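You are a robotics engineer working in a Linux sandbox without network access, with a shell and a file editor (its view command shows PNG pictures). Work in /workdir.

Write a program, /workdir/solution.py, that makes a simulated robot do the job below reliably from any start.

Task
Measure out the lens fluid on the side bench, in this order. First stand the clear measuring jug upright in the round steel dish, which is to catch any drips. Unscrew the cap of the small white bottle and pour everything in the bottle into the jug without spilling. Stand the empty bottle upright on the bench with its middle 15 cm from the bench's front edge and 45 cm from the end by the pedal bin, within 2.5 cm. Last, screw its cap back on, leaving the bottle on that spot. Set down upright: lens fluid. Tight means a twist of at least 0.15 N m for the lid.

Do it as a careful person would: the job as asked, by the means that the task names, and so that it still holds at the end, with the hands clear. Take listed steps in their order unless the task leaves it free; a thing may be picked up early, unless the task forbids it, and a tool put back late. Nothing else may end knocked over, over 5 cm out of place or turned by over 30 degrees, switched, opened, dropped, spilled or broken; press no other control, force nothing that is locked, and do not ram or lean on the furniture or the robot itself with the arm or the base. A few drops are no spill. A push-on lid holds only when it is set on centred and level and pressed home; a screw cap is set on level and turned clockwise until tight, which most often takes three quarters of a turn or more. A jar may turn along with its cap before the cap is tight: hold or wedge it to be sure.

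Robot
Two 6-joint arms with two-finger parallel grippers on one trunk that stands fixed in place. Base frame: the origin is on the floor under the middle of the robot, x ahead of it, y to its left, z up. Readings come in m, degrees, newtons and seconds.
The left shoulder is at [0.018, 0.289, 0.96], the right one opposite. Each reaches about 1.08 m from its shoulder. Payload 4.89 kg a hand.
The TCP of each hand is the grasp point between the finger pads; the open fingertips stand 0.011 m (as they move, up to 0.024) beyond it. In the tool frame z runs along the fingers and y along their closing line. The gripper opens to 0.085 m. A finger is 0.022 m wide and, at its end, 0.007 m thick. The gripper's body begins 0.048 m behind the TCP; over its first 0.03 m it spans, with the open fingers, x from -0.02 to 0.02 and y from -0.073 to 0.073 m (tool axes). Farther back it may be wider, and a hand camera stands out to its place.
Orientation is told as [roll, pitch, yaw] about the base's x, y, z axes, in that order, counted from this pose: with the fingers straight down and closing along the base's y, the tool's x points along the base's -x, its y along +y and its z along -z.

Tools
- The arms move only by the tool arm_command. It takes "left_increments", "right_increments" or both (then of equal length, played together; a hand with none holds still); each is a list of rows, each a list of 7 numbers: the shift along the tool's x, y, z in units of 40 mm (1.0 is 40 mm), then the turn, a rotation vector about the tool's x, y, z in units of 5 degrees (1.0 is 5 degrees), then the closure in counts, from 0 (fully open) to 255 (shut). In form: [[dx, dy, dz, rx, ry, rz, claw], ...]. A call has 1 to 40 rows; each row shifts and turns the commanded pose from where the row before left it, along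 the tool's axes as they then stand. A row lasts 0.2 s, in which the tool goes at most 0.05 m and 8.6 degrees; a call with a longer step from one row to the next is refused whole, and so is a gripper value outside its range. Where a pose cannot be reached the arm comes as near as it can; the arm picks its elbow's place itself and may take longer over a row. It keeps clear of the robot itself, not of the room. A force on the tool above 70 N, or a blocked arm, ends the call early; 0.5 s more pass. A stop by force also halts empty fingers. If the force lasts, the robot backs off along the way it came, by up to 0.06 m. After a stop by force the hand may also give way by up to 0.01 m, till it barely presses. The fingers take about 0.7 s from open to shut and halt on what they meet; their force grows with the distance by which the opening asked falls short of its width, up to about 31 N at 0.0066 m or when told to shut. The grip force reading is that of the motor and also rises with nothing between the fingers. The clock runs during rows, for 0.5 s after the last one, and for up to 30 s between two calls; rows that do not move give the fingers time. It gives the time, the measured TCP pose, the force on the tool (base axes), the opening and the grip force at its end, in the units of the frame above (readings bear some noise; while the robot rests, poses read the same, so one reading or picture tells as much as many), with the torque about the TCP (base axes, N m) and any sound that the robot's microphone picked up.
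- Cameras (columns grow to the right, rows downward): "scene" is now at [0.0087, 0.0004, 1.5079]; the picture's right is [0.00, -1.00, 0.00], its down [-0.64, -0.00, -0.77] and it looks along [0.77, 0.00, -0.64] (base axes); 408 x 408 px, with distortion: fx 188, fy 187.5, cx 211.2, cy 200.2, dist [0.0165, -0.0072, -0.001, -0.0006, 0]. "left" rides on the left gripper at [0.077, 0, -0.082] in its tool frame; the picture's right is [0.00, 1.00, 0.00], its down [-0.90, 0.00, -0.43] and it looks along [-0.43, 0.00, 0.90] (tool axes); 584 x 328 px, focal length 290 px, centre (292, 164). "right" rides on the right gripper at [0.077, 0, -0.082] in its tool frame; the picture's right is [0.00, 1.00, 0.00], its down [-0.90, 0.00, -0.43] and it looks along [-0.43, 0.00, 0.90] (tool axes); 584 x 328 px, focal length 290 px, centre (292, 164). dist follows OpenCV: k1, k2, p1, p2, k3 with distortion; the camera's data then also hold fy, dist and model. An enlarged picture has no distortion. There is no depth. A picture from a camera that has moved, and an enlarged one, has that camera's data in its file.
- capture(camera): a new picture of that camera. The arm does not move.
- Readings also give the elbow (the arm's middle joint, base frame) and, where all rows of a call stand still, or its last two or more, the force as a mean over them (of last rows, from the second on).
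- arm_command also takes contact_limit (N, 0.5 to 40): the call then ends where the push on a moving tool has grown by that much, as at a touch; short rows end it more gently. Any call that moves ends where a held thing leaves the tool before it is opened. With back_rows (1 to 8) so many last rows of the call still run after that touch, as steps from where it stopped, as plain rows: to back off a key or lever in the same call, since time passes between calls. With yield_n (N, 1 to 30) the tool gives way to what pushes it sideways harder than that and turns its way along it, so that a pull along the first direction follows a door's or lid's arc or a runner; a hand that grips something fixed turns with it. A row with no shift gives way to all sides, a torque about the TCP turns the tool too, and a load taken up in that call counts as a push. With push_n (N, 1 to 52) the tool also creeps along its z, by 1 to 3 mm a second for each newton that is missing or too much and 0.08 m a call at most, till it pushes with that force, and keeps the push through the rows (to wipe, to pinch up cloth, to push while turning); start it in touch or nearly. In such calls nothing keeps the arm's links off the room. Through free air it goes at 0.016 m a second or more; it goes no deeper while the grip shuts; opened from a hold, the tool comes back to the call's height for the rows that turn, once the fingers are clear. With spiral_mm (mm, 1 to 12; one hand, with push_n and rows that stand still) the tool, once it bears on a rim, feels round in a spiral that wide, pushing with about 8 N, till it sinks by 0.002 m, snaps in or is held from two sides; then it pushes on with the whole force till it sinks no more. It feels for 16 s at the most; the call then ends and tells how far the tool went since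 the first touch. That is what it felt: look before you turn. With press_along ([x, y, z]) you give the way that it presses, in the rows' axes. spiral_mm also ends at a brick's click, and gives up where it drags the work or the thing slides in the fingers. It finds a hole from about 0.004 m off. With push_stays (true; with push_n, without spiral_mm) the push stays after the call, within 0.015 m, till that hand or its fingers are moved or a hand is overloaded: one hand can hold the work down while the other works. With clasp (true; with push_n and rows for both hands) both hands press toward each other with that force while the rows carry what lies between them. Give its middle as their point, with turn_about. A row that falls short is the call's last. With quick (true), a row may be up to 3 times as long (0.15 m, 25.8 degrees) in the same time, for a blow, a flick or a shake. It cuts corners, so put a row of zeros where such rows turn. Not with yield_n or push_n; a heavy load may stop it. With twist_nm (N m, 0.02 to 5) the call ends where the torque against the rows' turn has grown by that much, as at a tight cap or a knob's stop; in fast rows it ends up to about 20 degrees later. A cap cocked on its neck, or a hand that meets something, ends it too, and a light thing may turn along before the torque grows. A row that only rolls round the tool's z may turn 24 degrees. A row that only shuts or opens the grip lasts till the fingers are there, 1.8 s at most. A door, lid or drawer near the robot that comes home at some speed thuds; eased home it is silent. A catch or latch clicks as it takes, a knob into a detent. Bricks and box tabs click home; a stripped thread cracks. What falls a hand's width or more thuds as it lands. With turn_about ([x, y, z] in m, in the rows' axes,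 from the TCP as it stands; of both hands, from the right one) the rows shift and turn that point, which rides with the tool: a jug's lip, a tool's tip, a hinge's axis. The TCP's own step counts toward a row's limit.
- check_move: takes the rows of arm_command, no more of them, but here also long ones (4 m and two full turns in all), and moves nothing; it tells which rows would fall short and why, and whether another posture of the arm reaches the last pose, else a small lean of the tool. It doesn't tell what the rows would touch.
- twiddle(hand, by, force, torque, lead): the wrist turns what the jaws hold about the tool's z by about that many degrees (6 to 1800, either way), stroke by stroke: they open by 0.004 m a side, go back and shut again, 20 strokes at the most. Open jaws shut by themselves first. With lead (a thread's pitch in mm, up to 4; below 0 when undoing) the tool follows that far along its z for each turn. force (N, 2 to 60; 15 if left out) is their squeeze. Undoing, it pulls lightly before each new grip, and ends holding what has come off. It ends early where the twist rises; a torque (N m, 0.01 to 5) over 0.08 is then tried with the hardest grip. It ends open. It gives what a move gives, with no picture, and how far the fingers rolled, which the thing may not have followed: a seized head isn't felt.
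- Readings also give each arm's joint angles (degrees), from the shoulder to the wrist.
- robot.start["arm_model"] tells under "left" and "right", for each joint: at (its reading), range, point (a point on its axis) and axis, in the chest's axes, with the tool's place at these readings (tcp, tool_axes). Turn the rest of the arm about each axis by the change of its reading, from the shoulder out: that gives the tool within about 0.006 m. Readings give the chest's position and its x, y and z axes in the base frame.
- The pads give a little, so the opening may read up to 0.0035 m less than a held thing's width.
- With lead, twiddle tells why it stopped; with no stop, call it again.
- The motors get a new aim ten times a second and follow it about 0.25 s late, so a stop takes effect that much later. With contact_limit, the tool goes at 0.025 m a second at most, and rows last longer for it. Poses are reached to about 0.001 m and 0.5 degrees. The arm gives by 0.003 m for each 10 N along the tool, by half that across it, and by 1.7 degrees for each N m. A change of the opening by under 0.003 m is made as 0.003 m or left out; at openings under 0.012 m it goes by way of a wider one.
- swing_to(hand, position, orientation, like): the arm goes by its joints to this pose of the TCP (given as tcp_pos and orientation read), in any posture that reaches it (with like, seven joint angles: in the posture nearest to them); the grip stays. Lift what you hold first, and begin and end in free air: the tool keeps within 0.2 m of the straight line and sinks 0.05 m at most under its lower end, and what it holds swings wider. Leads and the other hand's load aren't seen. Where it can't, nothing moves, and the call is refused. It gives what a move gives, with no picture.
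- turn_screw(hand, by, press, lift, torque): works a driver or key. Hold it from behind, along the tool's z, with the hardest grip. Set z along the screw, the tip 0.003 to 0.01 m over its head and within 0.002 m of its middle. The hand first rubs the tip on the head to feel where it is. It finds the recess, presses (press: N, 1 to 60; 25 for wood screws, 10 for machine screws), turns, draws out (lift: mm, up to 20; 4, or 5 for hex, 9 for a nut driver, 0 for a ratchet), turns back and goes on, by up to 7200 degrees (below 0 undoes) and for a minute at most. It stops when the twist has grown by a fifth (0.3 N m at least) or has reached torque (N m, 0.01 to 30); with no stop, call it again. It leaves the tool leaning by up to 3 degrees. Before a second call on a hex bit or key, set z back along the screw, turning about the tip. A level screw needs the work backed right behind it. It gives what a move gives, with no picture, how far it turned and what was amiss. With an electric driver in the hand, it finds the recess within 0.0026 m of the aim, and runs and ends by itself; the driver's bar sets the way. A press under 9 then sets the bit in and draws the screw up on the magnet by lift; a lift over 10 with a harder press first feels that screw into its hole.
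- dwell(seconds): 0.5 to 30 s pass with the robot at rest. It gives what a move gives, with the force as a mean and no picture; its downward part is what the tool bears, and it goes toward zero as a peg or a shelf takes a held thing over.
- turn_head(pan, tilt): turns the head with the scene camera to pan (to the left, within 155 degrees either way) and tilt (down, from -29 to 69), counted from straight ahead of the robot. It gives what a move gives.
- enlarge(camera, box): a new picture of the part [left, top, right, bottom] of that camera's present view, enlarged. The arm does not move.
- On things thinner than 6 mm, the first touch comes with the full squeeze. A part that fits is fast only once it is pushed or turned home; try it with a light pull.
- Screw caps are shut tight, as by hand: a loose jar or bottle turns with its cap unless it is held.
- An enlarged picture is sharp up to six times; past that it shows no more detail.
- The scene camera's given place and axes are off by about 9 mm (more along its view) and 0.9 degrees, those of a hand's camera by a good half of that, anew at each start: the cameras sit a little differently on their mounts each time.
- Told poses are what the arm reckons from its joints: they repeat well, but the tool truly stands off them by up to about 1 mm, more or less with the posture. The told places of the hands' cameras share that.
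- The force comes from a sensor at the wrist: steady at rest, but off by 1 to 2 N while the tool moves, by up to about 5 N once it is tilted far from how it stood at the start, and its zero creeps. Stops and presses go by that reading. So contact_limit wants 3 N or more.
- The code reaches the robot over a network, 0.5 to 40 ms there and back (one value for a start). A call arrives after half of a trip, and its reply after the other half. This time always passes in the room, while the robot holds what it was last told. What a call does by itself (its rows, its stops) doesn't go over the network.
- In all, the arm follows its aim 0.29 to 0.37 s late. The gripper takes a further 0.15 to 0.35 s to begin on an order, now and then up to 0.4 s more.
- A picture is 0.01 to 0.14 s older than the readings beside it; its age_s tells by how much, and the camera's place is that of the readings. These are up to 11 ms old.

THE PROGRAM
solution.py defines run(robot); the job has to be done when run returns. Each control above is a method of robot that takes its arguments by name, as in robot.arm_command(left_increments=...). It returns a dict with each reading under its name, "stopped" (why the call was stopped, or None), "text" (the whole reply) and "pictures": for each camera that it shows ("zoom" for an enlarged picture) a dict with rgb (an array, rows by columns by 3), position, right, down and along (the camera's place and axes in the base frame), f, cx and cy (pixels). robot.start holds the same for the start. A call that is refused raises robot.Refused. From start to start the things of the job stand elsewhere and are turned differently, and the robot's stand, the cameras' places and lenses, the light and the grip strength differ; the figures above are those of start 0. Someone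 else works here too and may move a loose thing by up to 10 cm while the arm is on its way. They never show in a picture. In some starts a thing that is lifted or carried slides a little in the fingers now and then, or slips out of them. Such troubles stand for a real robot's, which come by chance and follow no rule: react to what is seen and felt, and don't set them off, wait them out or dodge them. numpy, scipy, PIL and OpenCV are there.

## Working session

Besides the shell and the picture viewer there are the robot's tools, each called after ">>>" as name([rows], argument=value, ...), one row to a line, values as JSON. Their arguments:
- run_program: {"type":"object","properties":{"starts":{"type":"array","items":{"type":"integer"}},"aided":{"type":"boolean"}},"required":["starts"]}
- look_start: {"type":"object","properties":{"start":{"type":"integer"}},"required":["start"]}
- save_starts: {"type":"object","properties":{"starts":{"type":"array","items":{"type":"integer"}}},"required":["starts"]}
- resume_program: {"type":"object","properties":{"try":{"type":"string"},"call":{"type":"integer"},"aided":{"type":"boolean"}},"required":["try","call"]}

Start 0 reads:
time: 0.0
left_tcp_pos: [0.4487, 0.1542, 1.2456]
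left_orientation: [0.0, 0.0, 0.0]
left_force: [0.0, 0.0, 0.0]
left_moment: [0.0, 0.0, 0.0]
left_width: 0.0853
left_finger_force: 0.0
left_joint angles: [17.8, -3.6, 0.0, 78.2, 74.6, 90.0, 17.8]
left_elbow: [0.0329, 0.421, 1.384]
right_tcp_pos: [0.4301, -0.2001, 1.246]
right_orientation: [0.1, 0.0, 0.0]
right_force: [0.0, 0.0, 0.0]
right_moment: [0.0, 0.0, 0.0]
right_width: 0.0853
right_finger_force: 0.1
right_joint angles: [12.6, -9.2, 0.0, 83.1, 73.9, 89.9, 12.5]
right_elbow: [-0.0081, -0.428, 1.38]
chest position: [-0.0, 0.0001, 0.9601]
chest axes: [[1.0, 0.0, 0.0], [0.0, 1.0, 0.0], [0.0, 0.0, 1.0]]
head pan, tilt: [0.2, 40.1]
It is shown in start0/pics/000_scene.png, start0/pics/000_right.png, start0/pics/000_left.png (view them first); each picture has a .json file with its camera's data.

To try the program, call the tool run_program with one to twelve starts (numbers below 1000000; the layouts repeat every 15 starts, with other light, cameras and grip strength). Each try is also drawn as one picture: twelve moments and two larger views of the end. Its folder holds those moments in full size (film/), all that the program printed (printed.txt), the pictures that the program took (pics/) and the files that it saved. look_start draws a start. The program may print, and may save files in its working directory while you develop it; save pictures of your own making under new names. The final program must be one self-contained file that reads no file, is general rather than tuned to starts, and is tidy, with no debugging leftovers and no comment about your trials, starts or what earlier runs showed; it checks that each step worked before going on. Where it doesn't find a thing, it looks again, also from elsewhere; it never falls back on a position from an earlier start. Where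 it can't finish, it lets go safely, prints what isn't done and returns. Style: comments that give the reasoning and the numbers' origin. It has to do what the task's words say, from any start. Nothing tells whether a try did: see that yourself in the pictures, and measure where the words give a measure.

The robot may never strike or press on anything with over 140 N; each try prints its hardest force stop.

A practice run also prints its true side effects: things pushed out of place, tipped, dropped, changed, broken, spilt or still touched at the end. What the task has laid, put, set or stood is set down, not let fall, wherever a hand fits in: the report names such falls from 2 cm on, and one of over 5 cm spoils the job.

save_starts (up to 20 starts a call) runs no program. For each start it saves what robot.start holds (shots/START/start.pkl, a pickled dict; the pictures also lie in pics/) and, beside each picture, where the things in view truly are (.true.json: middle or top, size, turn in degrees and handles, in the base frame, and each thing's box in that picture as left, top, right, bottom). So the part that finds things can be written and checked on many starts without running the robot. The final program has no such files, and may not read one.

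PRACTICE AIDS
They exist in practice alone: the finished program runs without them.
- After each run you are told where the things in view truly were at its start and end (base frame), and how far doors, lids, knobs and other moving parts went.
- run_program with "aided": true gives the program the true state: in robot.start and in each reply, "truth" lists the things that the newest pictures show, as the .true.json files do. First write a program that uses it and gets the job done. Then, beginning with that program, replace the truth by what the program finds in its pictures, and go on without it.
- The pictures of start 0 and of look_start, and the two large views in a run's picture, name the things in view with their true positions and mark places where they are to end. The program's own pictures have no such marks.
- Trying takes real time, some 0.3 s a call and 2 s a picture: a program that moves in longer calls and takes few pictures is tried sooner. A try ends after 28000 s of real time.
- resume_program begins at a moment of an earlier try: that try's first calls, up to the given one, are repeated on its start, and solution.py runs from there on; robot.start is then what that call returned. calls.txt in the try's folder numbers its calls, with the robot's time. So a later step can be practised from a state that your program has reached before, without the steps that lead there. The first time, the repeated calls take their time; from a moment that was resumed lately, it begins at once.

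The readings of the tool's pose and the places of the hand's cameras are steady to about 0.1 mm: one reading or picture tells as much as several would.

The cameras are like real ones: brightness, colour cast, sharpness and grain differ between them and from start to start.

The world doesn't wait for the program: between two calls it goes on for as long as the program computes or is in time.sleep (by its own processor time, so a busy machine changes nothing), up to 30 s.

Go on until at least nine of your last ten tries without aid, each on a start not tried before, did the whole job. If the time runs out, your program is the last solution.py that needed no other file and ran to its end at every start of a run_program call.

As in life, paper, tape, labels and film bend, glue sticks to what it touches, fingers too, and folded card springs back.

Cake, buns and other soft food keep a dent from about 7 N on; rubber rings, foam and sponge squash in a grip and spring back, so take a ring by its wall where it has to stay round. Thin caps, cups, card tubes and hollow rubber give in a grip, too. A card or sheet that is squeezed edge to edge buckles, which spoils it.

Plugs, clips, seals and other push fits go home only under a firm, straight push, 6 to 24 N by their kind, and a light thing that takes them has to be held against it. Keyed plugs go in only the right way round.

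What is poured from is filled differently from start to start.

```bash
cd /workdir; ls -laR . | head -50; cat start0/pics/*.json; nproc; free -g; python3 -V
```

```text
.:
total 16
drwxr-xr-x  4 agent agent 4096 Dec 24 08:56 .
drwxr-xr-x 22 root  root  4096 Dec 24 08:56 ..
drwxr-xr-x  2 agent agent 4096 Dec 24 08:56 pics
drwxr-xr-x  3 agent agent 4096 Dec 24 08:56 start0

./pics:
total 8
drwxr-xr-x 2 agent agent 4096 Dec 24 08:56 .
drwxr-xr-x 4 agent agent 4096 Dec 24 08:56 ..

./start0:
total 12
drwxr-xr-x 3 agent agent 4096 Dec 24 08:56 .
drwxr-xr-x 4 agent agent 4096 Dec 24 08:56 ..
drwxr-xr-x 2 agent agent 4096 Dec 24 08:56 pics

./start0/pics:
total 756
drwxr-xr-x 2 agent agent   4096 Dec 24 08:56 .
drwxr-xr-x 3 agent agent   4096 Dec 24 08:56 ..
-rw-r--r-- 1 agent agent    193 Jan  1  1970 000_left.json
-rw-r--r-- 1 agent agent 245710 Jan  1  1970 000_left.png
-rw-r--r-- 1 agent agent    197 Jan  1  1970 000_right.json
-rw-r--r-- 1 agent agent 291451 Jan  1  1970 000_right.png
-rw-r--r-- 1 agent agent    270 Jan  1  1970 000_scene.json
-rw-r--r-- 1 agent agent 211439 Jan  1  1970 000_scene.png
{"position": [0.3713, 0.1536, 1.3282], "right": [0.0003, 1.0, 0.0012], "down": [0.9033, -0.0008, 0.429], "along": [0.429, 0.0009, -0.9033], "f": 289.6, "cx": 292.0, "cy": 164.0, "age_s": 0.045}{"position": [0.3538, -0.2005, 1.3274], "right": [-0.0005, 1.0, 0.0021], "down": [0.9031, -0.0004, 0.4295], "along": [0.4295, 0.0022, -0.9031], "f": 289.6, "cx": 292.0, "cy": 164.0, "age_s": 0.017}{"position": [0.0087, 0.0004, 1.5079], "right": [0.0035, -1.0, 0.0], "down": [-0.644, -0.0022, -0.765], "along": [0.765, 0.0027, -0.644], "f": 188.0, "cx": 211.2, "cy": 200.2, "fy": 187.5, "dist": [0.0165, -0.0072, -0.001, -0.0006, 0], "model": "radial", "age_s": 0.024}2
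               total        used        free      shared  buff/cache   available
Mem:               3           0           3           0           0           3
Swap:              0           0           0
Python 3.13.15
```

View /workdir/start0/pics/000_scene.png

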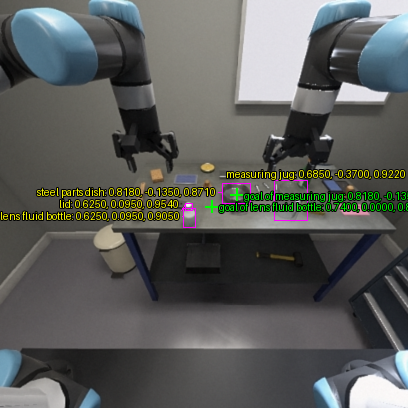

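View /workdir/start0/pics/000_right.png

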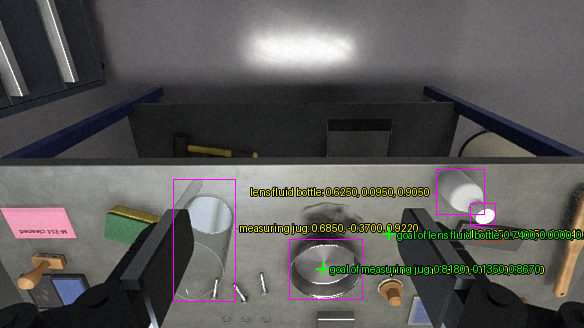

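View /workdir/start0/pics/000_left.png

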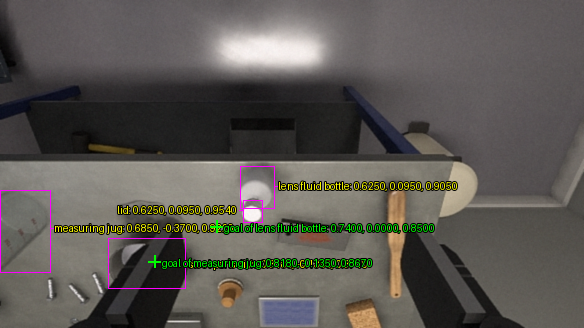

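>>> save_starts(starts=[0,1,2,3,4,5,6,7,8,9,10,11,12,13,14,15,16,17,18,19])

```text
shots/0: start.pkl, pics/000_scene.true.json, pics/000_right.true.json, pics/000_left.true.json
shots/1: start.pkl, pics/000_scene.true.json, pics/000_right.true.json, pics/000_left.true.json
shots/2: start.pkl, pics/000_scene.true.json, pics/000_right.true.json, pics/000_left.true.json
shots/3: start.pkl, pics/000_scene.true.json, pics/000_right.true.json, pics/000_left.true.json
shots/4: start.pkl, pics/000_scene.true.json, pics/000_right.true.json, pics/000_left.true.json
shots/5: start.pkl, pics/000_scene.true.json, pics/000_right.true.json, pics/000_left.true.json
shots/6: start.pkl, pics/000_scene.true.json, pics/000_right.true.json, pics/000_left.true.json
shots/7: start.pkl, pics/000_scene.true.json, pics/000_right.true.json, pics/000_left.true.json
shots/8: start.pkl, pics/000_scene.true.json, pics/000_right.true.json, pics/000_left.true.json
shots/9: start.pkl, pics/000_scene.true.json, pics/000_right.true.json, pics/000_left.true.json
shots/10: start.pkl, pics/000_scene.true.json, pics/000_right.true.json, pics/000_left.true.json
shots/11: start.pkl, pics/000_scene.true.json, pics/000_right.true.json, pics/000_left.true.json
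shots/12: start.pkl, pics/000_scene.true.json, pics/000_right.true.json, pics/000_left.true.json
shots/13: start.pkl, pics/000_scene.true.json, pics/000_right.true.json, pics/000_left.true.json
shots/14: start.pkl, pics/000_scene.true.json, pics/000_right.true.json, pics/000_left.true.json
shots/15: start.pkl, pics/000_scene.true.json, pics/000_right.true.json, pics/000_left.true.json
shots/16: start.pkl, pics/000_scene.true.json, pics/000_right.true.json, pics/000_left.true.json
shots/17: start.pkl, pics/000_scene.true.json, pics/000_right.true.json, pics/000_left.true.json
shots/18: start.pkl, pics/000_scene.true.json, pics/000_right.true.json, pics/000_left.true.json
shots/19: start.pkl, pics/000_scene.true.json, pics/000_right.true.json, pics/000_left.true.json
```

```bash
cd /workdir; ls shots/0 shots/0/pics; cat shots/0/pics/000_scene.true.json; echo; python3 -c "
import pickle
s=pickle.load(open('shots/0/start.pkl','rb'))
for k,v in s.items():
    if k=='pictures':
        for c,p in v.items(): print(c,{a:(b if a!='rgb' else b.shape) for a,b in p.items()})
    else: print(k,':',v)
"
```

```text
shots/0:
pics
start.pkl

shots/0/pics:
000_left.json
000_left.png
000_left.true.json
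000_right.json
000_right.png
000_right.true.json
000_scene.json
000_scene.png
000_scene.true.json
{"time_s": 0.0, "things": [{"name": "measuring jug", "centre": [0.685, -0.37, 0.922], "size": [0.173, 0.12, 0.145], "yaw": 180.0, "tilt": 0, "foot_top_z": [0.85, 0.995], "handles": [[0.605, -0.37, 0.93]], "box": [274, 180, 307, 220]}, {"name": "steel parts dish", "centre": [0.818, -0.135, 0.871], "size": [0.15, 0.146, 0.042], "yaw": -79.0, "tilt": 0, "foot_top_z": [0.85, 0.892], "box": [222, 183, 250, 203]}, {"name": "lens fluid bottle", "centre": [0.625, 0.095, 0.905], "size": [0.054, 0.054, 0.11], "yaw": 119.0, "tilt": 0, "foot_top_z": [0.85, 0.96], "box": [183, 208, 195, 227]}, {"name": "side bench", "top": [0.82, -0.2, 0.85], "size": [0.42, 1.24], "yaw": -180.0}, {"name": "lid", "centre": [0.625, 0.095, 0.954], "size": [0.028, 0.028, 0.019], "yaw": 119.0, "tilt": 0, "foot_top_z": [0.944, 0.963], "box": [185, 203, 192, 210]}]}
stopped : None
text : time: 0.0
left_tcp_pos: [0.4487, 0.1542, 1.2456]
left_orientation: [0.0, 0.0, 0.0]
left_force: [0.0, 0.0, 0.0]
left_moment: [0.0, 0.0, 0.0]
left_width: 0.0853
left_finger_force: 0.0
left_joint angles: [17.8, -3.6, 0.0, 78.2, 74.6, 90.0, 17.8]
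left_elbow: [0.0329, 0.421, 1.384]
right_tcp_pos: [0.4301, -0.2001, 1.246]
right_orientation: [0.1, 0.0, 0.0]
right_force: [0.0, 0.0, 0.0]
right_moment: [0.0, 0.0, 0.0]
right_width: 0.0853
right_finger_force: 0.1
right_joint angles: [12.6, -9.2, 0.0, 83.1, 73.9, 89.9, 12.5]
right_elbow: [-0.0081, -0.428, 1.38]
chest position: [-0.0, 0.0001, 0.9601]
chest axes: [[1.0, 0.0, 0.0], [0.0, 1.0, 0.0], [0.0, 0.0, 1.0]]
head pan, tilt: [0.2, 40.1]
time : 0.0
left_tcp_pos : [0.4487, 0.1542, 1.2456]
left_orientation : [0.0, 0.0, 0.0]
left_force : [0.0, 0.0, 0.0]
left_moment : [0.0, 0.0, 0.0]
left_width : 0.0853
left_finger_force : 0.0
left_joint angles : [17.8, -3.6, 0.0, 78.2, 74.6, 90.0, 17.8]
left_elbow : [0.0329, 0.421, 1.384]
right_tcp_pos : [0.4301, -0.2001, 1.246]
right_orientation : [0.1, 0.0, 0.0]
right_force : [0.0, 0.0, 0.0]
right_moment : [0.0, 0.0, 0.0]
right_width : 0.0853
right_finger_force : 0.1
right_joint angles : [12.6, -9.2, 0.0, 83.1, 73.9, 89.9, 12.5]
right_elbow : [-0.0081, -0.428, 1.38]
chest position : [-0.0, 0.0001, 0.9601]
chest axes : [[1.0, 0.0, 0.0], [0.0, 1.0, 0.0], [0.0, 0.0, 1.0]]
head pan, tilt : [0.2, 40.1]
scene {'position': array([8.7000e-03, 4.0000e-04, 1.5079e+00]), 'right': array([ 0.0035, -1.    ,  0.    ]), 'down': array([-0.644 , -0.0022, -0.765 ]), 'along': array([ 0.765 ,  0.0027, -0.644 ]), 'f': 188.0, 'cx': 211.2, 'cy': 200.2, 'fy': 187.5, 'dist': array([ 0.0165, -0.0072, -0.001 , -0.0006,  0.    ]), 'model': 'radial', 'age_s': 0.024, 'rgb': (408, 408, 3)}
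right {'position': array([ 0.3538, -0.2005,  1.3274]), 'right': array([-5.0e-04,  1.0e+00,  2.1e-03]), 'down': array([ 9.031e-01, -4.000e-04,  4.295e-01]), 'along': array([ 0.4295,  0.0022, -0.9031]), 'f': 289.6, 'cx': 292.0, 'cy': 164.0, 'age_s': 0.017, 'rgb': (328, 584, 3)}
left {'position': array([0.3713, 0.1536, 1.3282]), 'right': array([3.0e-04, 1.0e+00, 1.2e-03]), 'down': array([ 9.033e-01, -8.000e-04,  4.290e-01]), 'along': array([ 4.290e-01,  9.000e-04, -9.033e-01]), 'f': 289.6, 'cx': 292.0, 'cy': 164.0, 'age_s': 0.045, 'rgb': (328, 584, 3)}
arm_model : {'left': {'at': [17.85, -3.56, 0.0, 78.24, 74.63, 90.0, 17.84], 'range': [[-170.0, 170.0], [-95.0, 112.0], [0.0, 0.0], [2.0, 164.0], [-66.0, 273.0], [-170.0, 170.0], [-175.0, 175.0]], 'point': [[0.06, 0.42, 0.0], [0.0177, 0.2886, 0.0], [0.0177, 0.2886, 0.0], [0.0327, 0.4214, 0.4242], [0.3926, 0.3056, 0.5278], [0.3537, 0.1847, 0.5278], [0.4488, 0.1541, 0.4277]], 'axis': [[0.0, 0.0, -1.0], [0.3064, 0.9519, 0.0], [0.0, 0.0, 0.0], [0.3064, 0.9519, 0.0], [-0.3064, -0.9519, 0.0], [0.9519, -0.3064, -0.0008], [0.0007, -0.0003, 1.0]], 'slides': [False, False, False, False, False, False, False], 'tcp': [0.4487, 0.1541, 0.2857], 'tool_axes': [[-1.0, 0.0001, 0.0007], [0.0001, 1.0, 0.0003], [-0.0007, 0.0003, -1.0]]}, 'right': {'at': [12.55, -9.18, 0.0, 83.11, 73.94, 89.94, 12.53], 'range': [[-170.0, 170.0], [-95.0, 112.0], [0.0, 0.0], [2.0, 164.0], [-66.0, 273.0], [-170.0, 170.0], [-175.0, 175.0]], 'point': [[0.06, -0.42, 0.0], [0.03, -0.2853, 0.0], [0.03, -0.2853, 0.0], [-0.0077, -0.4279, 0.4196], [0.36, -0.346, 0.528], [0.3324, -0.2221, 0.528], [0.43, -0.2002, 0.4281]], 'axis': [[0.0, 0.0, 1.0], [-0.2173, 0.9761, 0.0], [0.0, 0.0, 0.0], [-0.2173, 0.9761, 0.0], [0.2173, -0.9761, 0.0], [-0.9761, -0.2173, -0.0002], [-0.0001, 0.0011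, -1.0]], 'slides': [False, False, False, False, False, False, False], 'tcp': [0.43, -0.2001, 0.286], 'tool_axes': [[-1.0, -0.0003, 0.0001], [-0.0003, 1.0, 0.0011], [-0.0001, 0.0011, -1.0]]}}
```

```bash
cd /workdir; python3 -c "
import json,pickle
for i in range(20):
    t=json.load(open(f'shots/{i}/pics/000_scene.true.json'))
    s=pickle.load(open(f'shots/{i}/start.pkl','rb'))
    print(i, s['left_tcp_pos'], s['right_tcp_pos'], s['chest position'], s['head pan, tilt'])
    for o in (t if isinstance(t,list) else t['things']): print('   ',{k:v for k,v in o.items() if k!='box'})
"; pip list 2>/dev/null
```

```text
0 [0.4487, 0.1542, 1.2456] [0.4301, -0.2001, 1.246] [-0.0, 0.0001, 0.9601] [0.2, 40.1]
    {'name': 'measuring jug', 'centre': [0.685, -0.37, 0.922], 'size': [0.173, 0.12, 0.145], 'yaw': 180.0, 'tilt': 0, 'foot_top_z': [0.85, 0.995], 'handles': [[0.605, -0.37, 0.93]]}
    {'name': 'steel parts dish', 'centre': [0.818, -0.135, 0.871], 'size': [0.15, 0.146, 0.042], 'yaw': -79.0, 'tilt': 0, 'foot_top_z': [0.85, 0.892]}
    {'name': 'lens fluid bottle', 'centre': [0.625, 0.095, 0.905], 'size': [0.054, 0.054, 0.11], 'yaw': 119.0, 'tilt': 0, 'foot_top_z': [0.85, 0.96]}
    {'name': 'side bench', 'top': [0.82, -0.2, 0.85], 'size': [0.42, 1.24], 'yaw': -180.0}
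    {'name': 'lid', 'centre': [0.625, 0.095, 0.954], 'size': [0.028, 0.028, 0.019], 'yaw': 119.0, 'tilt': 0, 'foot_top_z': [0.944, 0.963]}
1 [0.443, 0.17, 1.246] [0.3374, -0.1919, 1.3452] [0.0, -0.0001, 0.9601] [1.2, 47.9]
    {'name': 'measuring jug', 'centre': [0.735, -0.37, 0.922], 'size': [0.173, 0.12, 0.145], 'yaw': 180.0, 'tilt': 0, 'foot_top_z': [0.85, 0.995], 'handles': [[0.655, -0.37, 0.93]]}
    {'name': 'steel parts dish', 'centre': [0.744, -0.158, 0.871], 'size': [0.15, 0.146, 0.042], 'yaw': 87.0, 'tilt': 0, 'foot_top_z': [0.85, 0.892]}
    {'name': 'lens fluid bottle', 'centre': [0.684, 0.101, 0.905], 'size': [0.054, 0.054, 0.11], 'yaw': -138.0, 'tilt': 0, 'foot_top_z': [0.85, 0.96]}
    {'name': 'side bench', 'top': [0.87, -0.2, 0.85], 'size': [0.42, 1.24], 'yaw': 180.0}
    {'name': 'lid', 'centre': [0.684, 0.101, 0.954], 'size': [0.028, 0.028, 0.019], 'yaw': -138.0, 'tilt': 0, 'foot_top_z': [0.944, 0.963]}
2 [0.4274, 0.2061, 1.2458] [0.362, -0.1405, 1.2913] [-0.0, 0.0, 0.96] [-1.3, 37.8]
    {'name': 'measuring jug', 'centre': [0.673, -0.35, 0.922], 'size': [0.173, 0.12, 0.145], 'yaw': -2.0, 'tilt': 0, 'foot_top_z': [0.85, 0.995], 'handles': [[0.753, -0.352, 0.93]]}
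    {'name': 'steel parts dish', 'centre': [0.881, -0.115, 0.871], 'size': [0.15, 0.146, 0.042], 'yaw': 74.0, 'tilt': 0, 'foot_top_z': [0.85, 0.892]}
    {'name': 'lens fluid bottle', 'centre': [0.846, 0.236, 0.905], 'size': [0.054, 0.054, 0.11], 'yaw': 128.0, 'tilt': 0, 'foot_top_z': [0.85, 0.96]}
    {'name': 'side bench', 'top': [0.82, -0.2, 0.85], 'size': [0.42, 1.24], 'yaw': -180.0}
3 [0.3739, 0.1037, 1.2702] [0.3199, -0.22, 1.3105] [-0.0001, -0.0001, 0.9602] [-1.7, 37.1]
    {'name': 'measuring jug', 'centre': [0.71, -0.342, 0.922], 'size': [0.173, 0.12, 0.145], 'yaw': -10.0, 'tilt': 0, 'foot_top_z': [0.85, 0.995], 'handles': [[0.79, -0.355, 0.93]]}
    {'name': 'steel parts dish', 'centre': [0.846, -0.144, 0.871], 'size': [0.15, 0.146, 0.042], 'yaw': 84.0, 'tilt': 0, 'foot_top_z': [0.85, 0.892]}
    {'name': 'lens fluid bottle', 'centre': [0.655, 0.014, 0.905], 'size': [0.054, 0.054, 0.11], 'yaw': -78.0, 'tilt': 0, 'foot_top_z': [0.85, 0.96]}
    {'name': 'side bench', 'top': [0.82, -0.2, 0.85], 'size': [0.42, 1.24], 'yaw': -180.0}
    {'name': 'lid', 'centre': [0.655, 0.014, 0.954], 'size': [0.028, 0.028, 0.019], 'yaw': -78.0, 'tilt': 0, 'foot_top_z': [0.944, 0.963]}
4 [0.3857, 0.0414, 1.2742] [0.377, -0.2877, 1.3096] [-0.0001, 0.0001, 0.9601] [-3.5, 35.1]
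    {'name': 'measuring jug', 'centre': [0.77, -0.411, 0.922], 'size': [0.173, 0.12, 0.145], 'yaw': 0.0, 'tilt': 0, 'foot_top_z': [0.85, 0.995], 'handles': [[0.85, -0.411, 0.93]]}
    {'name': 'steel parts dish', 'centre': [0.7, -0.208, 0.871], 'size': [0.15, 0.146, 0.042], 'yaw': -97.0, 'tilt': 0, 'foot_top_z': [0.85, 0.892]}
    {'name': 'lens fluid bottle', 'centre': [0.691, 0.011, 0.905], 'size': [0.054, 0.054, 0.11], 'yaw': -167.0, 'tilt': 0, 'foot_top_z': [0.85, 0.96]}
    {'name': 'side bench', 'top': [0.82, -0.25, 0.85], 'size': [0.42, 1.24], 'yaw': -180.0}
    {'name': 'lid', 'centre': [0.691, 0.011, 0.954], 'size': [0.028, 0.028, 0.019], 'yaw': -167.0, 'tilt': 0, 'foot_top_z': [0.944, 0.963]}
5 [0.3581, 0.1494, 1.2926] [0.3594, -0.1472, 1.2934] [0.0001, 0.0, 0.9599] [0.2, 40.1]
    {'name': 'measuring jug', 'centre': [0.685, -0.37, 0.922], 'size': [0.173, 0.12, 0.145], 'yaw': 180.0, 'tilt': 0, 'foot_top_z': [0.85, 0.995], 'handles': [[0.605, -0.37, 0.93]]}
    {'name': 'steel parts dish', 'centre': [0.69, -0.162, 0.871], 'size': [0.15, 0.146, 0.042], 'yaw': 160.0, 'tilt': 0, 'foot_top_z': [0.85, 0.892]}
    {'name': 'lens fluid bottle', 'centre': [0.642, 0.249, 0.905], 'size': [0.054, 0.054, 0.11], 'yaw': 169.0, 'tilt': 0, 'foot_top_z': [0.85, 0.96]}
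    {'name': 'side bench', 'top': [0.82, -0.2, 0.85], 'size': [0.42, 1.24], 'yaw': 180.0}
6 [0.3828, 0.0623, 1.246] [0.4036, -0.2494, 1.2835] [-0.0001, 0.0, 0.9599] [-1.2, 33.3]
    {'name': 'measuring jug', 'centre': [0.685, -0.37, 0.922], 'size': [0.173, 0.12, 0.145], 'yaw': 180.0, 'tilt': 0, 'foot_top_z': [0.85, 0.995], 'handles': [[0.605, -0.37, 0.93]]}
    {'name': 'steel parts dish', 'centre': [0.716, -0.174, 0.871], 'size': [0.15, 0.146, 0.042], 'yaw': 33.0, 'tilt': 0, 'foot_top_z': [0.85, 0.892]}
    {'name': 'lens fluid bottle', 'centre': [0.707, -0.014, 0.905], 'size': [0.054, 0.054, 0.11], 'yaw': 163.0, 'tilt': 0, 'foot_top_z': [0.85, 0.96]}
    {'name': 'side bench', 'top': [0.82, -0.2, 0.85], 'size': [0.42, 1.24], 'yaw': -180.0}
    {'name': 'lid', 'centre': [0.707, -0.014, 0.954], 'size': [0.028, 0.028, 0.019], 'yaw': 163.0, 'tilt': 0, 'foot_top_z': [0.944, 0.963]}
7 [0.3811, 0.072, 1.282] [0.3287, -0.2061, 1.3506] [-0.0001, -0.0001, 0.96] [-4.8, 28.0]
    {'name': 'measuring jug', 'centre': [0.672, -0.358, 0.922], 'size': [0.173, 0.12, 0.145], 'yaw': 165.0, 'tilt': 0, 'foot_top_z': [0.85, 0.995], 'handles': [[0.594, -0.337, 0.93]]}
    {'name': 'steel parts dish', 'centre': [0.816, -0.139, 0.871], 'size': [0.15, 0.146, 0.042], 'yaw': 23.0, 'tilt': 0, 'foot_top_z': [0.85, 0.892]}
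    {'name': 'lens fluid bottle', 'centre': [0.734, 0.041, 0.905], 'size': [0.054, 0.054, 0.11], 'yaw': -100.0, 'tilt': 0, 'foot_top_z': [0.85, 0.96]}
    {'name': 'side bench', 'top': [0.82, -0.2, 0.85], 'size': [0.42, 1.24], 'yaw': -180.0}
8 [0.3805, 0.072, 1.3056] [0.3182, -0.2227, 1.3497] [0.0, 0.0, 0.96] [-5.2, 42.5]
    {'name': 'measuring jug', 'centre': [0.747, -0.388, 0.922], 'size': [0.173, 0.12, 0.145], 'yaw': 8.0, 'tilt': 0, 'foot_top_z': [0.85, 0.995], 'handles': [[0.827, -0.376, 0.93]]}
    {'name': 'steel parts dish', 'centre': [0.671, -0.195, 0.871], 'size': [0.15, 0.146, 0.042], 'yaw': -26.0, 'tilt': 0, 'foot_top_z': [0.85, 0.892]}
    {'name': 'lens fluid bottle', 'centre': [0.776, -0.022, 0.905], 'size': [0.054, 0.054, 0.11], 'yaw': -75.0, 'tilt': 0, 'foot_top_z': [0.85, 0.96]}
    {'name': 'side bench', 'top': [0.82, -0.25, 0.85], 'size': [0.42, 1.24], 'yaw': -180.0}
9 [0.3717, 0.1128, 1.2464] [0.507, -0.3379, 1.2464] [0.0001, 0.0002, 0.9603] [-3.4, 42.7]
    {'name': 'measuring jug', 'centre': [0.729, -0.378, 0.922], 'size': [0.173, 0.12, 0.145], 'yaw': 9.0, 'tilt': 0, 'foot_top_z': [0.85, 0.995], 'handles': [[0.809, -0.366, 0.93]]}
    {'name': 'steel parts dish', 'centre': [0.84, -0.14, 0.871], 'size': [0.15, 0.146, 0.042], 'yaw': 84.0, 'tilt': 0, 'foot_top_z': [0.85, 0.892]}
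    {'name': 'lens fluid bottle', 'centre': [0.75, 0.055, 0.905], 'size': [0.054, 0.054, 0.11], 'yaw': -24.0, 'tilt': 0, 'foot_top_z': [0.85, 0.96]}
    {'name': 'side bench', 'top': [0.82, -0.2, 0.85], 'size': [0.42, 1.24], 'yaw': 180.0}
10 [0.4362, 0.1867, 1.2463] [0.4357, -0.1877, 1.2461] [0.0001, 0.0, 0.96] [-1.4, 32.4]
    {'name': 'measuring jug', 'centre': [0.793, -0.365, 0.922], 'size': [0.173, 0.12, 0.145], 'yaw': 3.0, 'tilt': 0, 'foot_top_z': [0.85, 0.995], 'handles': [[0.874, -0.361, 0.93]]}
    {'name': 'steel parts dish', 'centre': [0.8, -0.147, 0.871], 'size': [0.15, 0.146, 0.042], 'yaw': 168.0, 'tilt': 0, 'foot_top_z': [0.85, 0.892]}
    {'name': 'lens fluid bottle', 'centre': [0.697, 0.198, 0.905], 'size': [0.054, 0.054, 0.11], 'yaw': 50.0, 'tilt': 0, 'foot_top_z': [0.85, 0.96]}
    {'name': 'side bench', 'top': [0.87, -0.2, 0.85], 'size': [0.42, 1.24], 'yaw': 180.0}
    {'name': 'lid', 'centre': [0.697, 0.198, 0.954], 'size': [0.028, 0.028, 0.019], 'yaw': 50.0, 'tilt': 0, 'foot_top_z': [0.944, 0.963]}
11 [0.4273, 0.2061, 1.2457] [0.3405, -0.186, 1.2942] [0.0001, 0.0, 0.9599] [-3.8, 47.5]
    {'name': 'measuring jug', 'centre': [0.685, -0.37, 0.922], 'size': [0.173, 0.12, 0.145], 'yaw': 180.0, 'tilt': 0, 'foot_top_z': [0.85, 0.995], 'handles': [[0.605, -0.37, 0.93]]}
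    {'name': 'steel parts dish', 'centre': [0.663, -0.171, 0.871], 'size': [0.15, 0.146, 0.042], 'yaw': -82.0, 'tilt': 0, 'foot_top_z': [0.85, 0.892]}
    {'name': 'lens fluid bottle', 'centre': [0.648, 0.26, 0.905], 'size': [0.054, 0.054, 0.11], 'yaw': -22.0, 'tilt': 0, 'foot_top_z': [0.85, 0.96]}
    {'name': 'side bench', 'top': [0.82, -0.2, 0.85], 'size': [0.42, 1.24], 'yaw': -180.0}
    {'name': 'lid', 'centre': [0.648, 0.26, 0.954], 'size': [0.028, 0.028, 0.019], 'yaw': -22.0, 'tilt': 0, 'foot_top_z': [0.944, 0.963]}
12 [0.3707, 0.1142, 1.3053] [0.388, -0.2728, 1.2989] [0.0001, 0.0, 0.96] [-5.3, 29.1]
    {'name': 'measuring jug', 'centre': [0.685, -0.37, 0.922], 'size': [0.173, 0.12, 0.145], 'yaw': 180.0, 'tilt': 0, 'foot_top_z': [0.85, 0.995], 'handles': [[0.605, -0.37, 0.93]]}
    {'name': 'steel parts dish', 'centre': [0.773, -0.133, 0.871], 'size': [0.15, 0.146, 0.042], 'yaw': -85.0, 'tilt': 0, 'foot_top_z': [0.85, 0.892]}
    {'name': 'lens fluid bottle', 'centre': [0.787, 0.018, 0.905], 'size': [0.054, 0.054, 0.11], 'yaw': 176.0, 'tilt': 0, 'foot_top_z': [0.85, 0.96]}
    {'name': 'side bench', 'top': [0.82, -0.2, 0.85], 'size': [0.42, 1.24], 'yaw': 180.0}
13 [0.3732, 0.1045, 1.2456] [0.4018, -0.2526, 1.2986] [-0.0001, -0.0001, 0.9599] [-2.7, 32.8]
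    {'name': 'measuring jug', 'centre': [0.635, -0.37, 0.922], 'size': [0.173, 0.12, 0.145], 'yaw': 180.0, 'tilt': 0, 'foot_top_z': [0.85, 0.995], 'handles': [[0.555, -0.37, 0.93]]}
    {'name': 'steel parts dish', 'centre': [0.635, -0.161, 0.871], 'size': [0.15, 0.146, 0.042], 'yaw': -28.0, 'tilt': 0, 'foot_top_z': [0.85, 0.892]}
    {'name': 'lens fluid bottle', 'centre': [0.565, 0.066, 0.905], 'size': [0.054, 0.054, 0.11], 'yaw': -9.0, 'tilt': 0, 'foot_top_z': [0.85, 0.96]}
    {'name': 'side bench', 'top': [0.77, -0.2, 0.85], 'size': [0.42, 1.24], 'yaw': 180.0}
    {'name': 'lid', 'centre': [0.565, 0.066, 0.954], 'size': [0.028, 0.028, 0.019], 'yaw': -9.0, 'tilt': 0, 'foot_top_z': [0.944, 0.963]}
14 [0.3671, 0.1262, 1.3147] [0.4189, -0.2221, 1.2729] [0.0001, -0.0, 0.9601] [-0.5, 35.9]
    {'name': 'measuring jug', 'centre': [0.746, -0.37, 0.922], 'size': [0.173, 0.12, 0.145], 'yaw': -167.0, 'tilt': 0, 'foot_top_z': [0.85, 0.995], 'handles': [[0.667, -0.388, 0.93]]}
    {'name': 'steel parts dish', 'centre': [0.809, -0.173, 0.871], 'size': [0.15, 0.146, 0.042], 'yaw': -86.0, 'tilt': 0, 'foot_top_z': [0.85, 0.892]}
    {'name': 'lens fluid bottle', 'centre': [0.869, -0.015, 0.905], 'size': [0.054, 0.054, 0.11], 'yaw': -65.0, 'tilt': 0, 'foot_top_z': [0.85, 0.96]}
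    {'name': 'side bench', 'top': [0.87, -0.2, 0.85], 'size': [0.42, 1.24], 'yaw': 180.0}
15 [0.3704, 0.1153, 1.2467] [0.4264, -0.2063, 1.2453] [-0.0001, 0.0001, 0.96] [0.9, 28.6]
    {'name': 'measuring jug', 'centre': [0.685, -0.37, 0.922], 'size': [0.173, 0.12, 0.145], 'yaw': 180.0, 'tilt': 0, 'foot_top_z': [0.85, 0.995], 'handles': [[0.605, -0.37, 0.93]]}
    {'name': 'steel parts dish', 'centre': [0.818, -0.135, 0.871], 'size': [0.15, 0.146, 0.042], 'yaw': -79.0, 'tilt': 0, 'foot_top_z': [0.85, 0.892]}
    {'name': 'lens fluid bottle', 'centre': [0.625, 0.095, 0.905], 'size': [0.054, 0.054, 0.11], 'yaw': 119.0, 'tilt': 0, 'foot_top_z': [0.85, 0.96]}
    {'name': 'side bench', 'top': [0.82, -0.2, 0.85], 'size': [0.42, 1.24], 'yaw': 180.0}
    {'name': 'lid', 'centre': [0.625, 0.095, 0.954], 'size': [0.028, 0.028, 0.019], 'yaw': 119.0, 'tilt': 0, 'foot_top_z': [0.944, 0.963]}
16 [0.3615, 0.1406, 1.3115] [0.321, -0.2173, 1.3362] [-0.0001, 0.0001, 0.9601] [-1.0, 34.0]
    {'name': 'measuring jug', 'centre': [0.735, -0.37, 0.922], 'size': [0.173, 0.12, 0.145], 'yaw': 180.0, 'tilt': 0, 'foot_top_z': [0.85, 0.995], 'handles': [[0.655, -0.37, 0.93]]}
    {'name': 'steel parts dish', 'centre': [0.744, -0.158, 0.871], 'size': [0.15, 0.146, 0.042], 'yaw': 87.0, 'tilt': 0, 'foot_top_z': [0.85, 0.892]}
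    {'name': 'lens fluid bottle', 'centre': [0.684, 0.101, 0.905], 'size': [0.054, 0.054, 0.11], 'yaw': -138.0, 'tilt': 0, 'foot_top_z': [0.85, 0.96]}
    {'name': 'side bench', 'top': [0.87, -0.2, 0.85], 'size': [0.42, 1.24], 'yaw': 180.0}
17 [0.3704, 0.1171, 1.2462] [0.3654, -0.1311, 1.2903] [0.0, -0.0, 0.96] [-3.2, 38.4]
    {'name': 'measuring jug', 'centre': [0.672, -0.35, 0.922], 'size': [0.173, 0.12, 0.145], 'yaw': -2.0, 'tilt': 0, 'foot_top_z': [0.85, 0.995], 'handles': [[0.753, -0.353, 0.93]]}
    {'name': 'steel parts dish', 'centre': [0.881, -0.115, 0.871], 'size': [0.15, 0.146, 0.042], 'yaw': 74.0, 'tilt': 0, 'foot_top_z': [0.85, 0.892]}
    {'name': 'lens fluid bottle', 'centre': [0.846, 0.236, 0.905], 'size': [0.054, 0.054, 0.11], 'yaw': 128.0, 'tilt': 0, 'foot_top_z': [0.85, 0.96]}
    {'name': 'side bench', 'top': [0.82, -0.2, 0.85], 'size': [0.42, 1.24], 'yaw': 180.0}
18 [0.3716, 0.1119, 1.246] [0.3983, -0.259, 1.2932] [0.0, 0.0002, 0.9601] [-1.9, 42.0]
    {'name': 'measuring jug', 'centre': [0.71, -0.342, 0.922], 'size': [0.173, 0.12, 0.145], 'yaw': -10.0, 'tilt': 0, 'foot_top_z': [0.85, 0.995], 'handles': [[0.789, -0.356, 0.93]]}
    {'name': 'steel parts dish', 'centre': [0.846, -0.144, 0.871], 'size': [0.15, 0.146, 0.042], 'yaw': 84.0, 'tilt': 0, 'foot_top_z': [0.85, 0.892]}
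    {'name': 'lens fluid bottle', 'centre': [0.655, 0.014, 0.905], 'size': [0.054, 0.054, 0.11], 'yaw': -78.0, 'tilt': 0, 'foot_top_z': [0.85, 0.96]}
    {'name': 'side bench', 'top': [0.82, -0.2, 0.85], 'size': [0.42, 1.24], 'yaw': 180.0}
    {'name': 'lid', 'centre': [0.655, 0.014, 0.954], 'size': [0.028, 0.028, 0.019], 'yaw': -78.0, 'tilt': 0, 'foot_top_z': [0.944, 0.963]}
19 [0.3848, 0.0503, 1.2458] [0.3326, -0.1997, 1.3093] [-0.0001, 0.0001, 0.96] [0.0, 48.0]
    {'name': 'measuring jug', 'centre': [0.769, -0.411, 0.922], 'size': [0.173, 0.12, 0.145], 'yaw': 0.0, 'tilt': 0, 'foot_top_z': [0.85, 0.995], 'handles': [[0.85, -0.411, 0.93]]}
    {'name': 'steel parts dish', 'centre': [0.7, -0.208, 0.871], 'size': [0.15, 0.146, 0.042], 'yaw': -97.0, 'tilt': 0, 'foot_top_z': [0.85, 0.892]}
    {'name': 'lens fluid bottle', 'centre': [0.691, 0.011, 0.905], 'size': [0.054, 0.054, 0.11], 'yaw': -167.0, 'tilt': 0, 'foot_top_z': [0.85, 0.96]}
    {'name': 'side bench', 'top': [0.82, -0.25, 0.85], 'size': [0.42, 1.24], 'yaw': 180.0}
    {'name': 'lid', 'centre': [0.691, 0.011, 0.954], 'size': [0.028, 0.028, 0.019], 'yaw': -167.0, 'tilt': 0, 'foot_top_z': [0.944, 0.963]}
```

```bash
cd /workdir; mkdir -p dev v; cat > dev/mont.py <<'E'
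import sys,cv2,numpy as np
def mont(files,out,cols=3,scale=1.0):
    ims=[cv2.imread(f) if isinstance(f,str) else f for f in files]
    ims=[cv2.resize(i,None,fx=scale,fy=scale,interpolation=cv2.INTER_CUBIC if scale>1 else cv2.INTER_AREA) for i in ims]
    h=max(i.shape[0] for i in ims); w=max(i.shape[1] for i in ims)
    rows=(len(ims)+cols-1)//cols
    M=np.zeros((rows*h,cols*w,3),np.uint8)
    for k,i in enumerate(ims):
        M[k//cols*h:k//cols*h+i.shape[0],k%cols*w:k%cols*w+i.shape[1]]=i
    cv2.imwrite(out,M)
if __name__=='__main__':
    mont(sys.argv[4:],sys.argv[1],int(sys.argv[2]),float(sys.argv[3]))
E
python3 dev/mont.py v/a.png 3 1 $(for i in 0 1 2 3 4 5 6 7 8 9 10 11 12 13 14; do echo shots/$i/pics/000_right.png; done)
python3 dev/mont.py v/b.png 1 3 shots/0/pics/000_scene.png
python3 -c "import cv2,scipy,numpy;print(cv2.__version__,scipy.__version__,numpy.__version__)"; python3 -c "import matplotlib"; python3 -c "import mujoco"
```

```text
4.12.0 1.16.1 2.3.5Traceback (most recent call last):
  File "<string>", line 1, in <module>
    import matplotlib
ModuleNotFoundError: No module named 'matplotlib'
```

View /workdir/v/a.png

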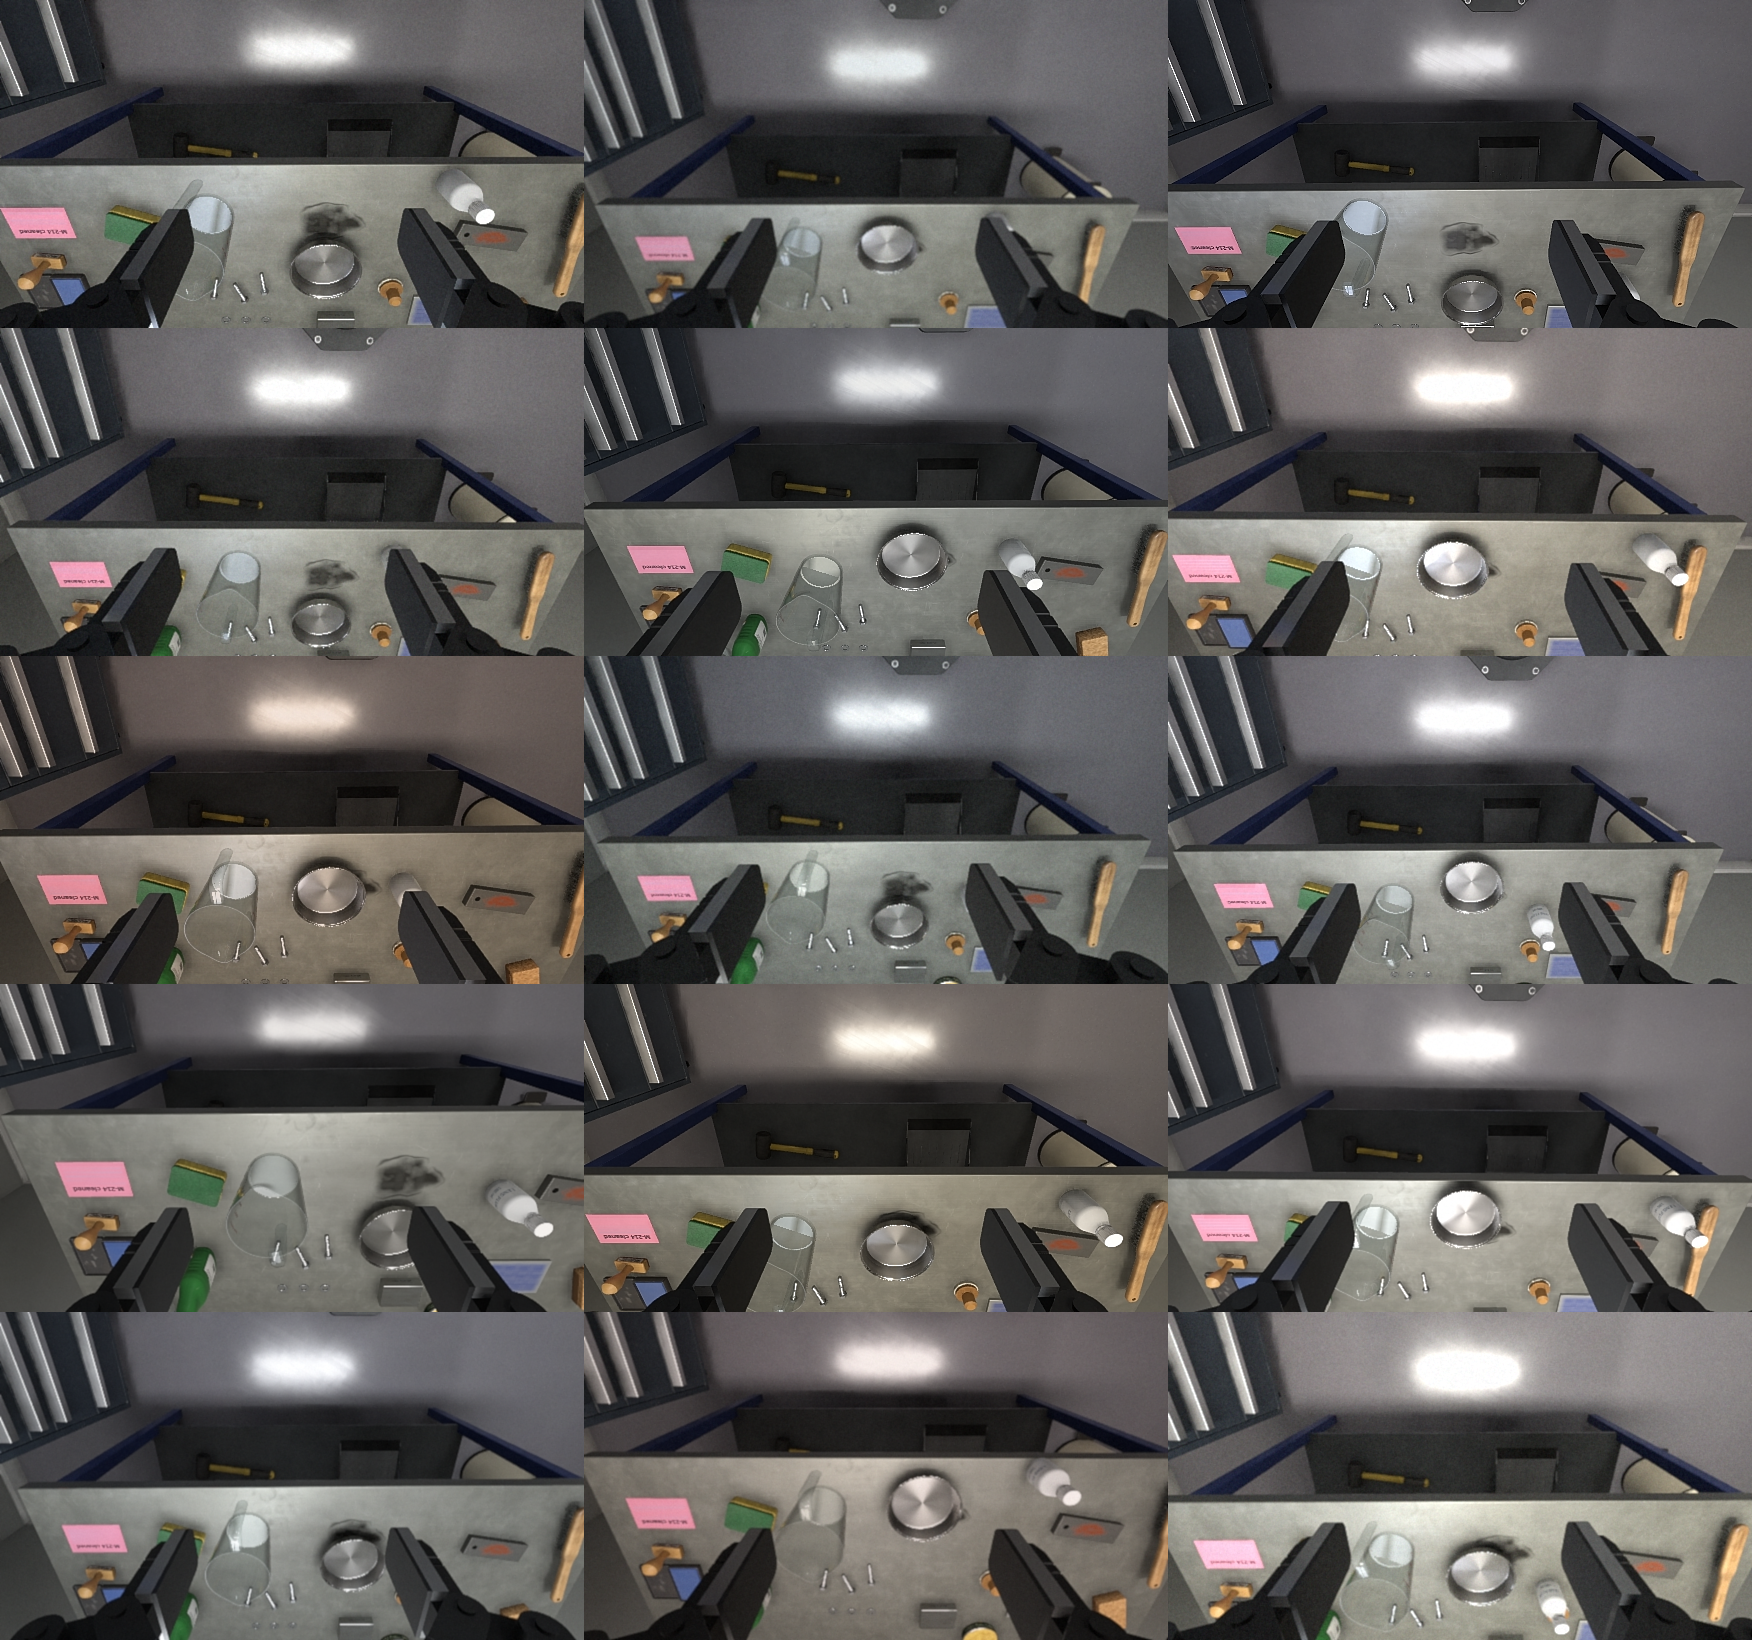

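View /workdir/v/b.png

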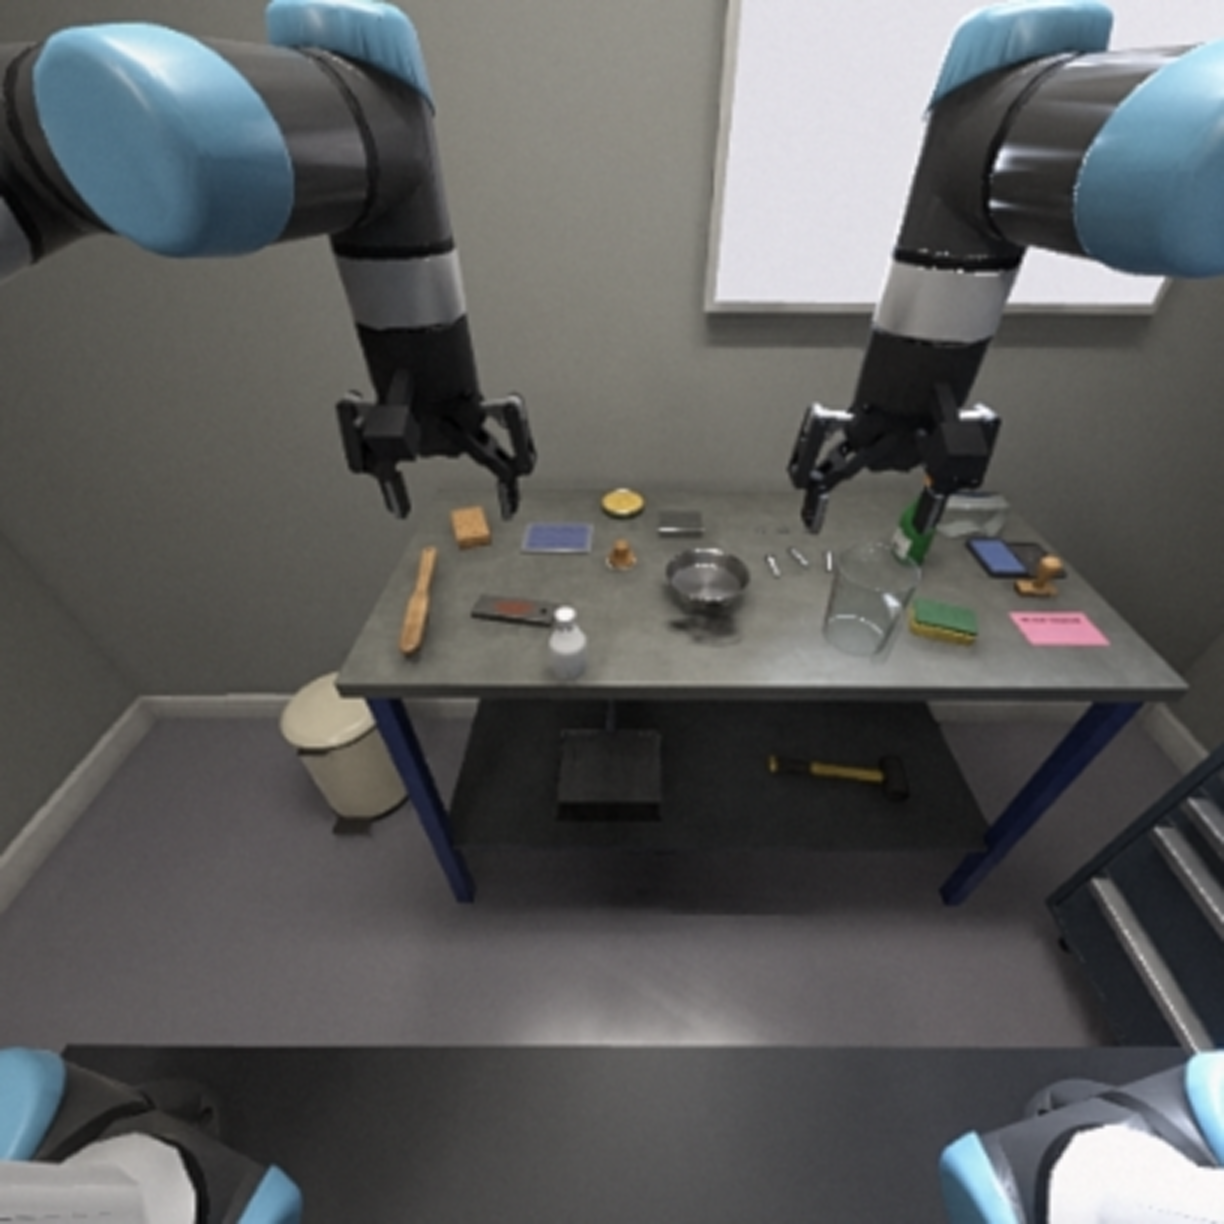

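>>> look_start(start=2)

```text
time: 0.0
left_tcp_pos: [0.4274, 0.2061, 1.2458]
left_orientation: [0.0, 0.0, 0.0]
left_force: [0.0, 0.0, 0.0]
left_moment: [0.0, 0.0, 0.0]
left_width: 0.0852
left_finger_force: 0.1
left_joint angles: [11.8, -9.9, 0.0, 83.7, 73.8, 90.0, 11.8]
left_elbow: [-0.013, 0.428, 1.3789]
right_tcp_pos: [0.362, -0.1405, 1.2913]
right_orientation: [0.1, 0.0, -0.1]
right_force: [0.0, 0.0, 0.0]
right_moment: [0.0, 0.0, 0.0]
right_width: 0.0852
right_finger_force: 0.1
right_joint angles: [23.7, -9.7, 0.0, 76.6, 66.9, 89.9, 23.7]
right_elbow: [-0.009, -0.4421, 1.379]
chest position: [-0.0, 0.0, 0.96]
chest axes: [[1.0, 0.0, 0.0], [0.0, 1.0, 0.0], [0.0, 0.0, 1.0]]
head pan, tilt: [-1.3, 37.8]
pictures: runs/002_start2/pics/000_scene.png, runs/002_start2/pics/000_right.png, runs/002_start2/pics/000_left.png
```

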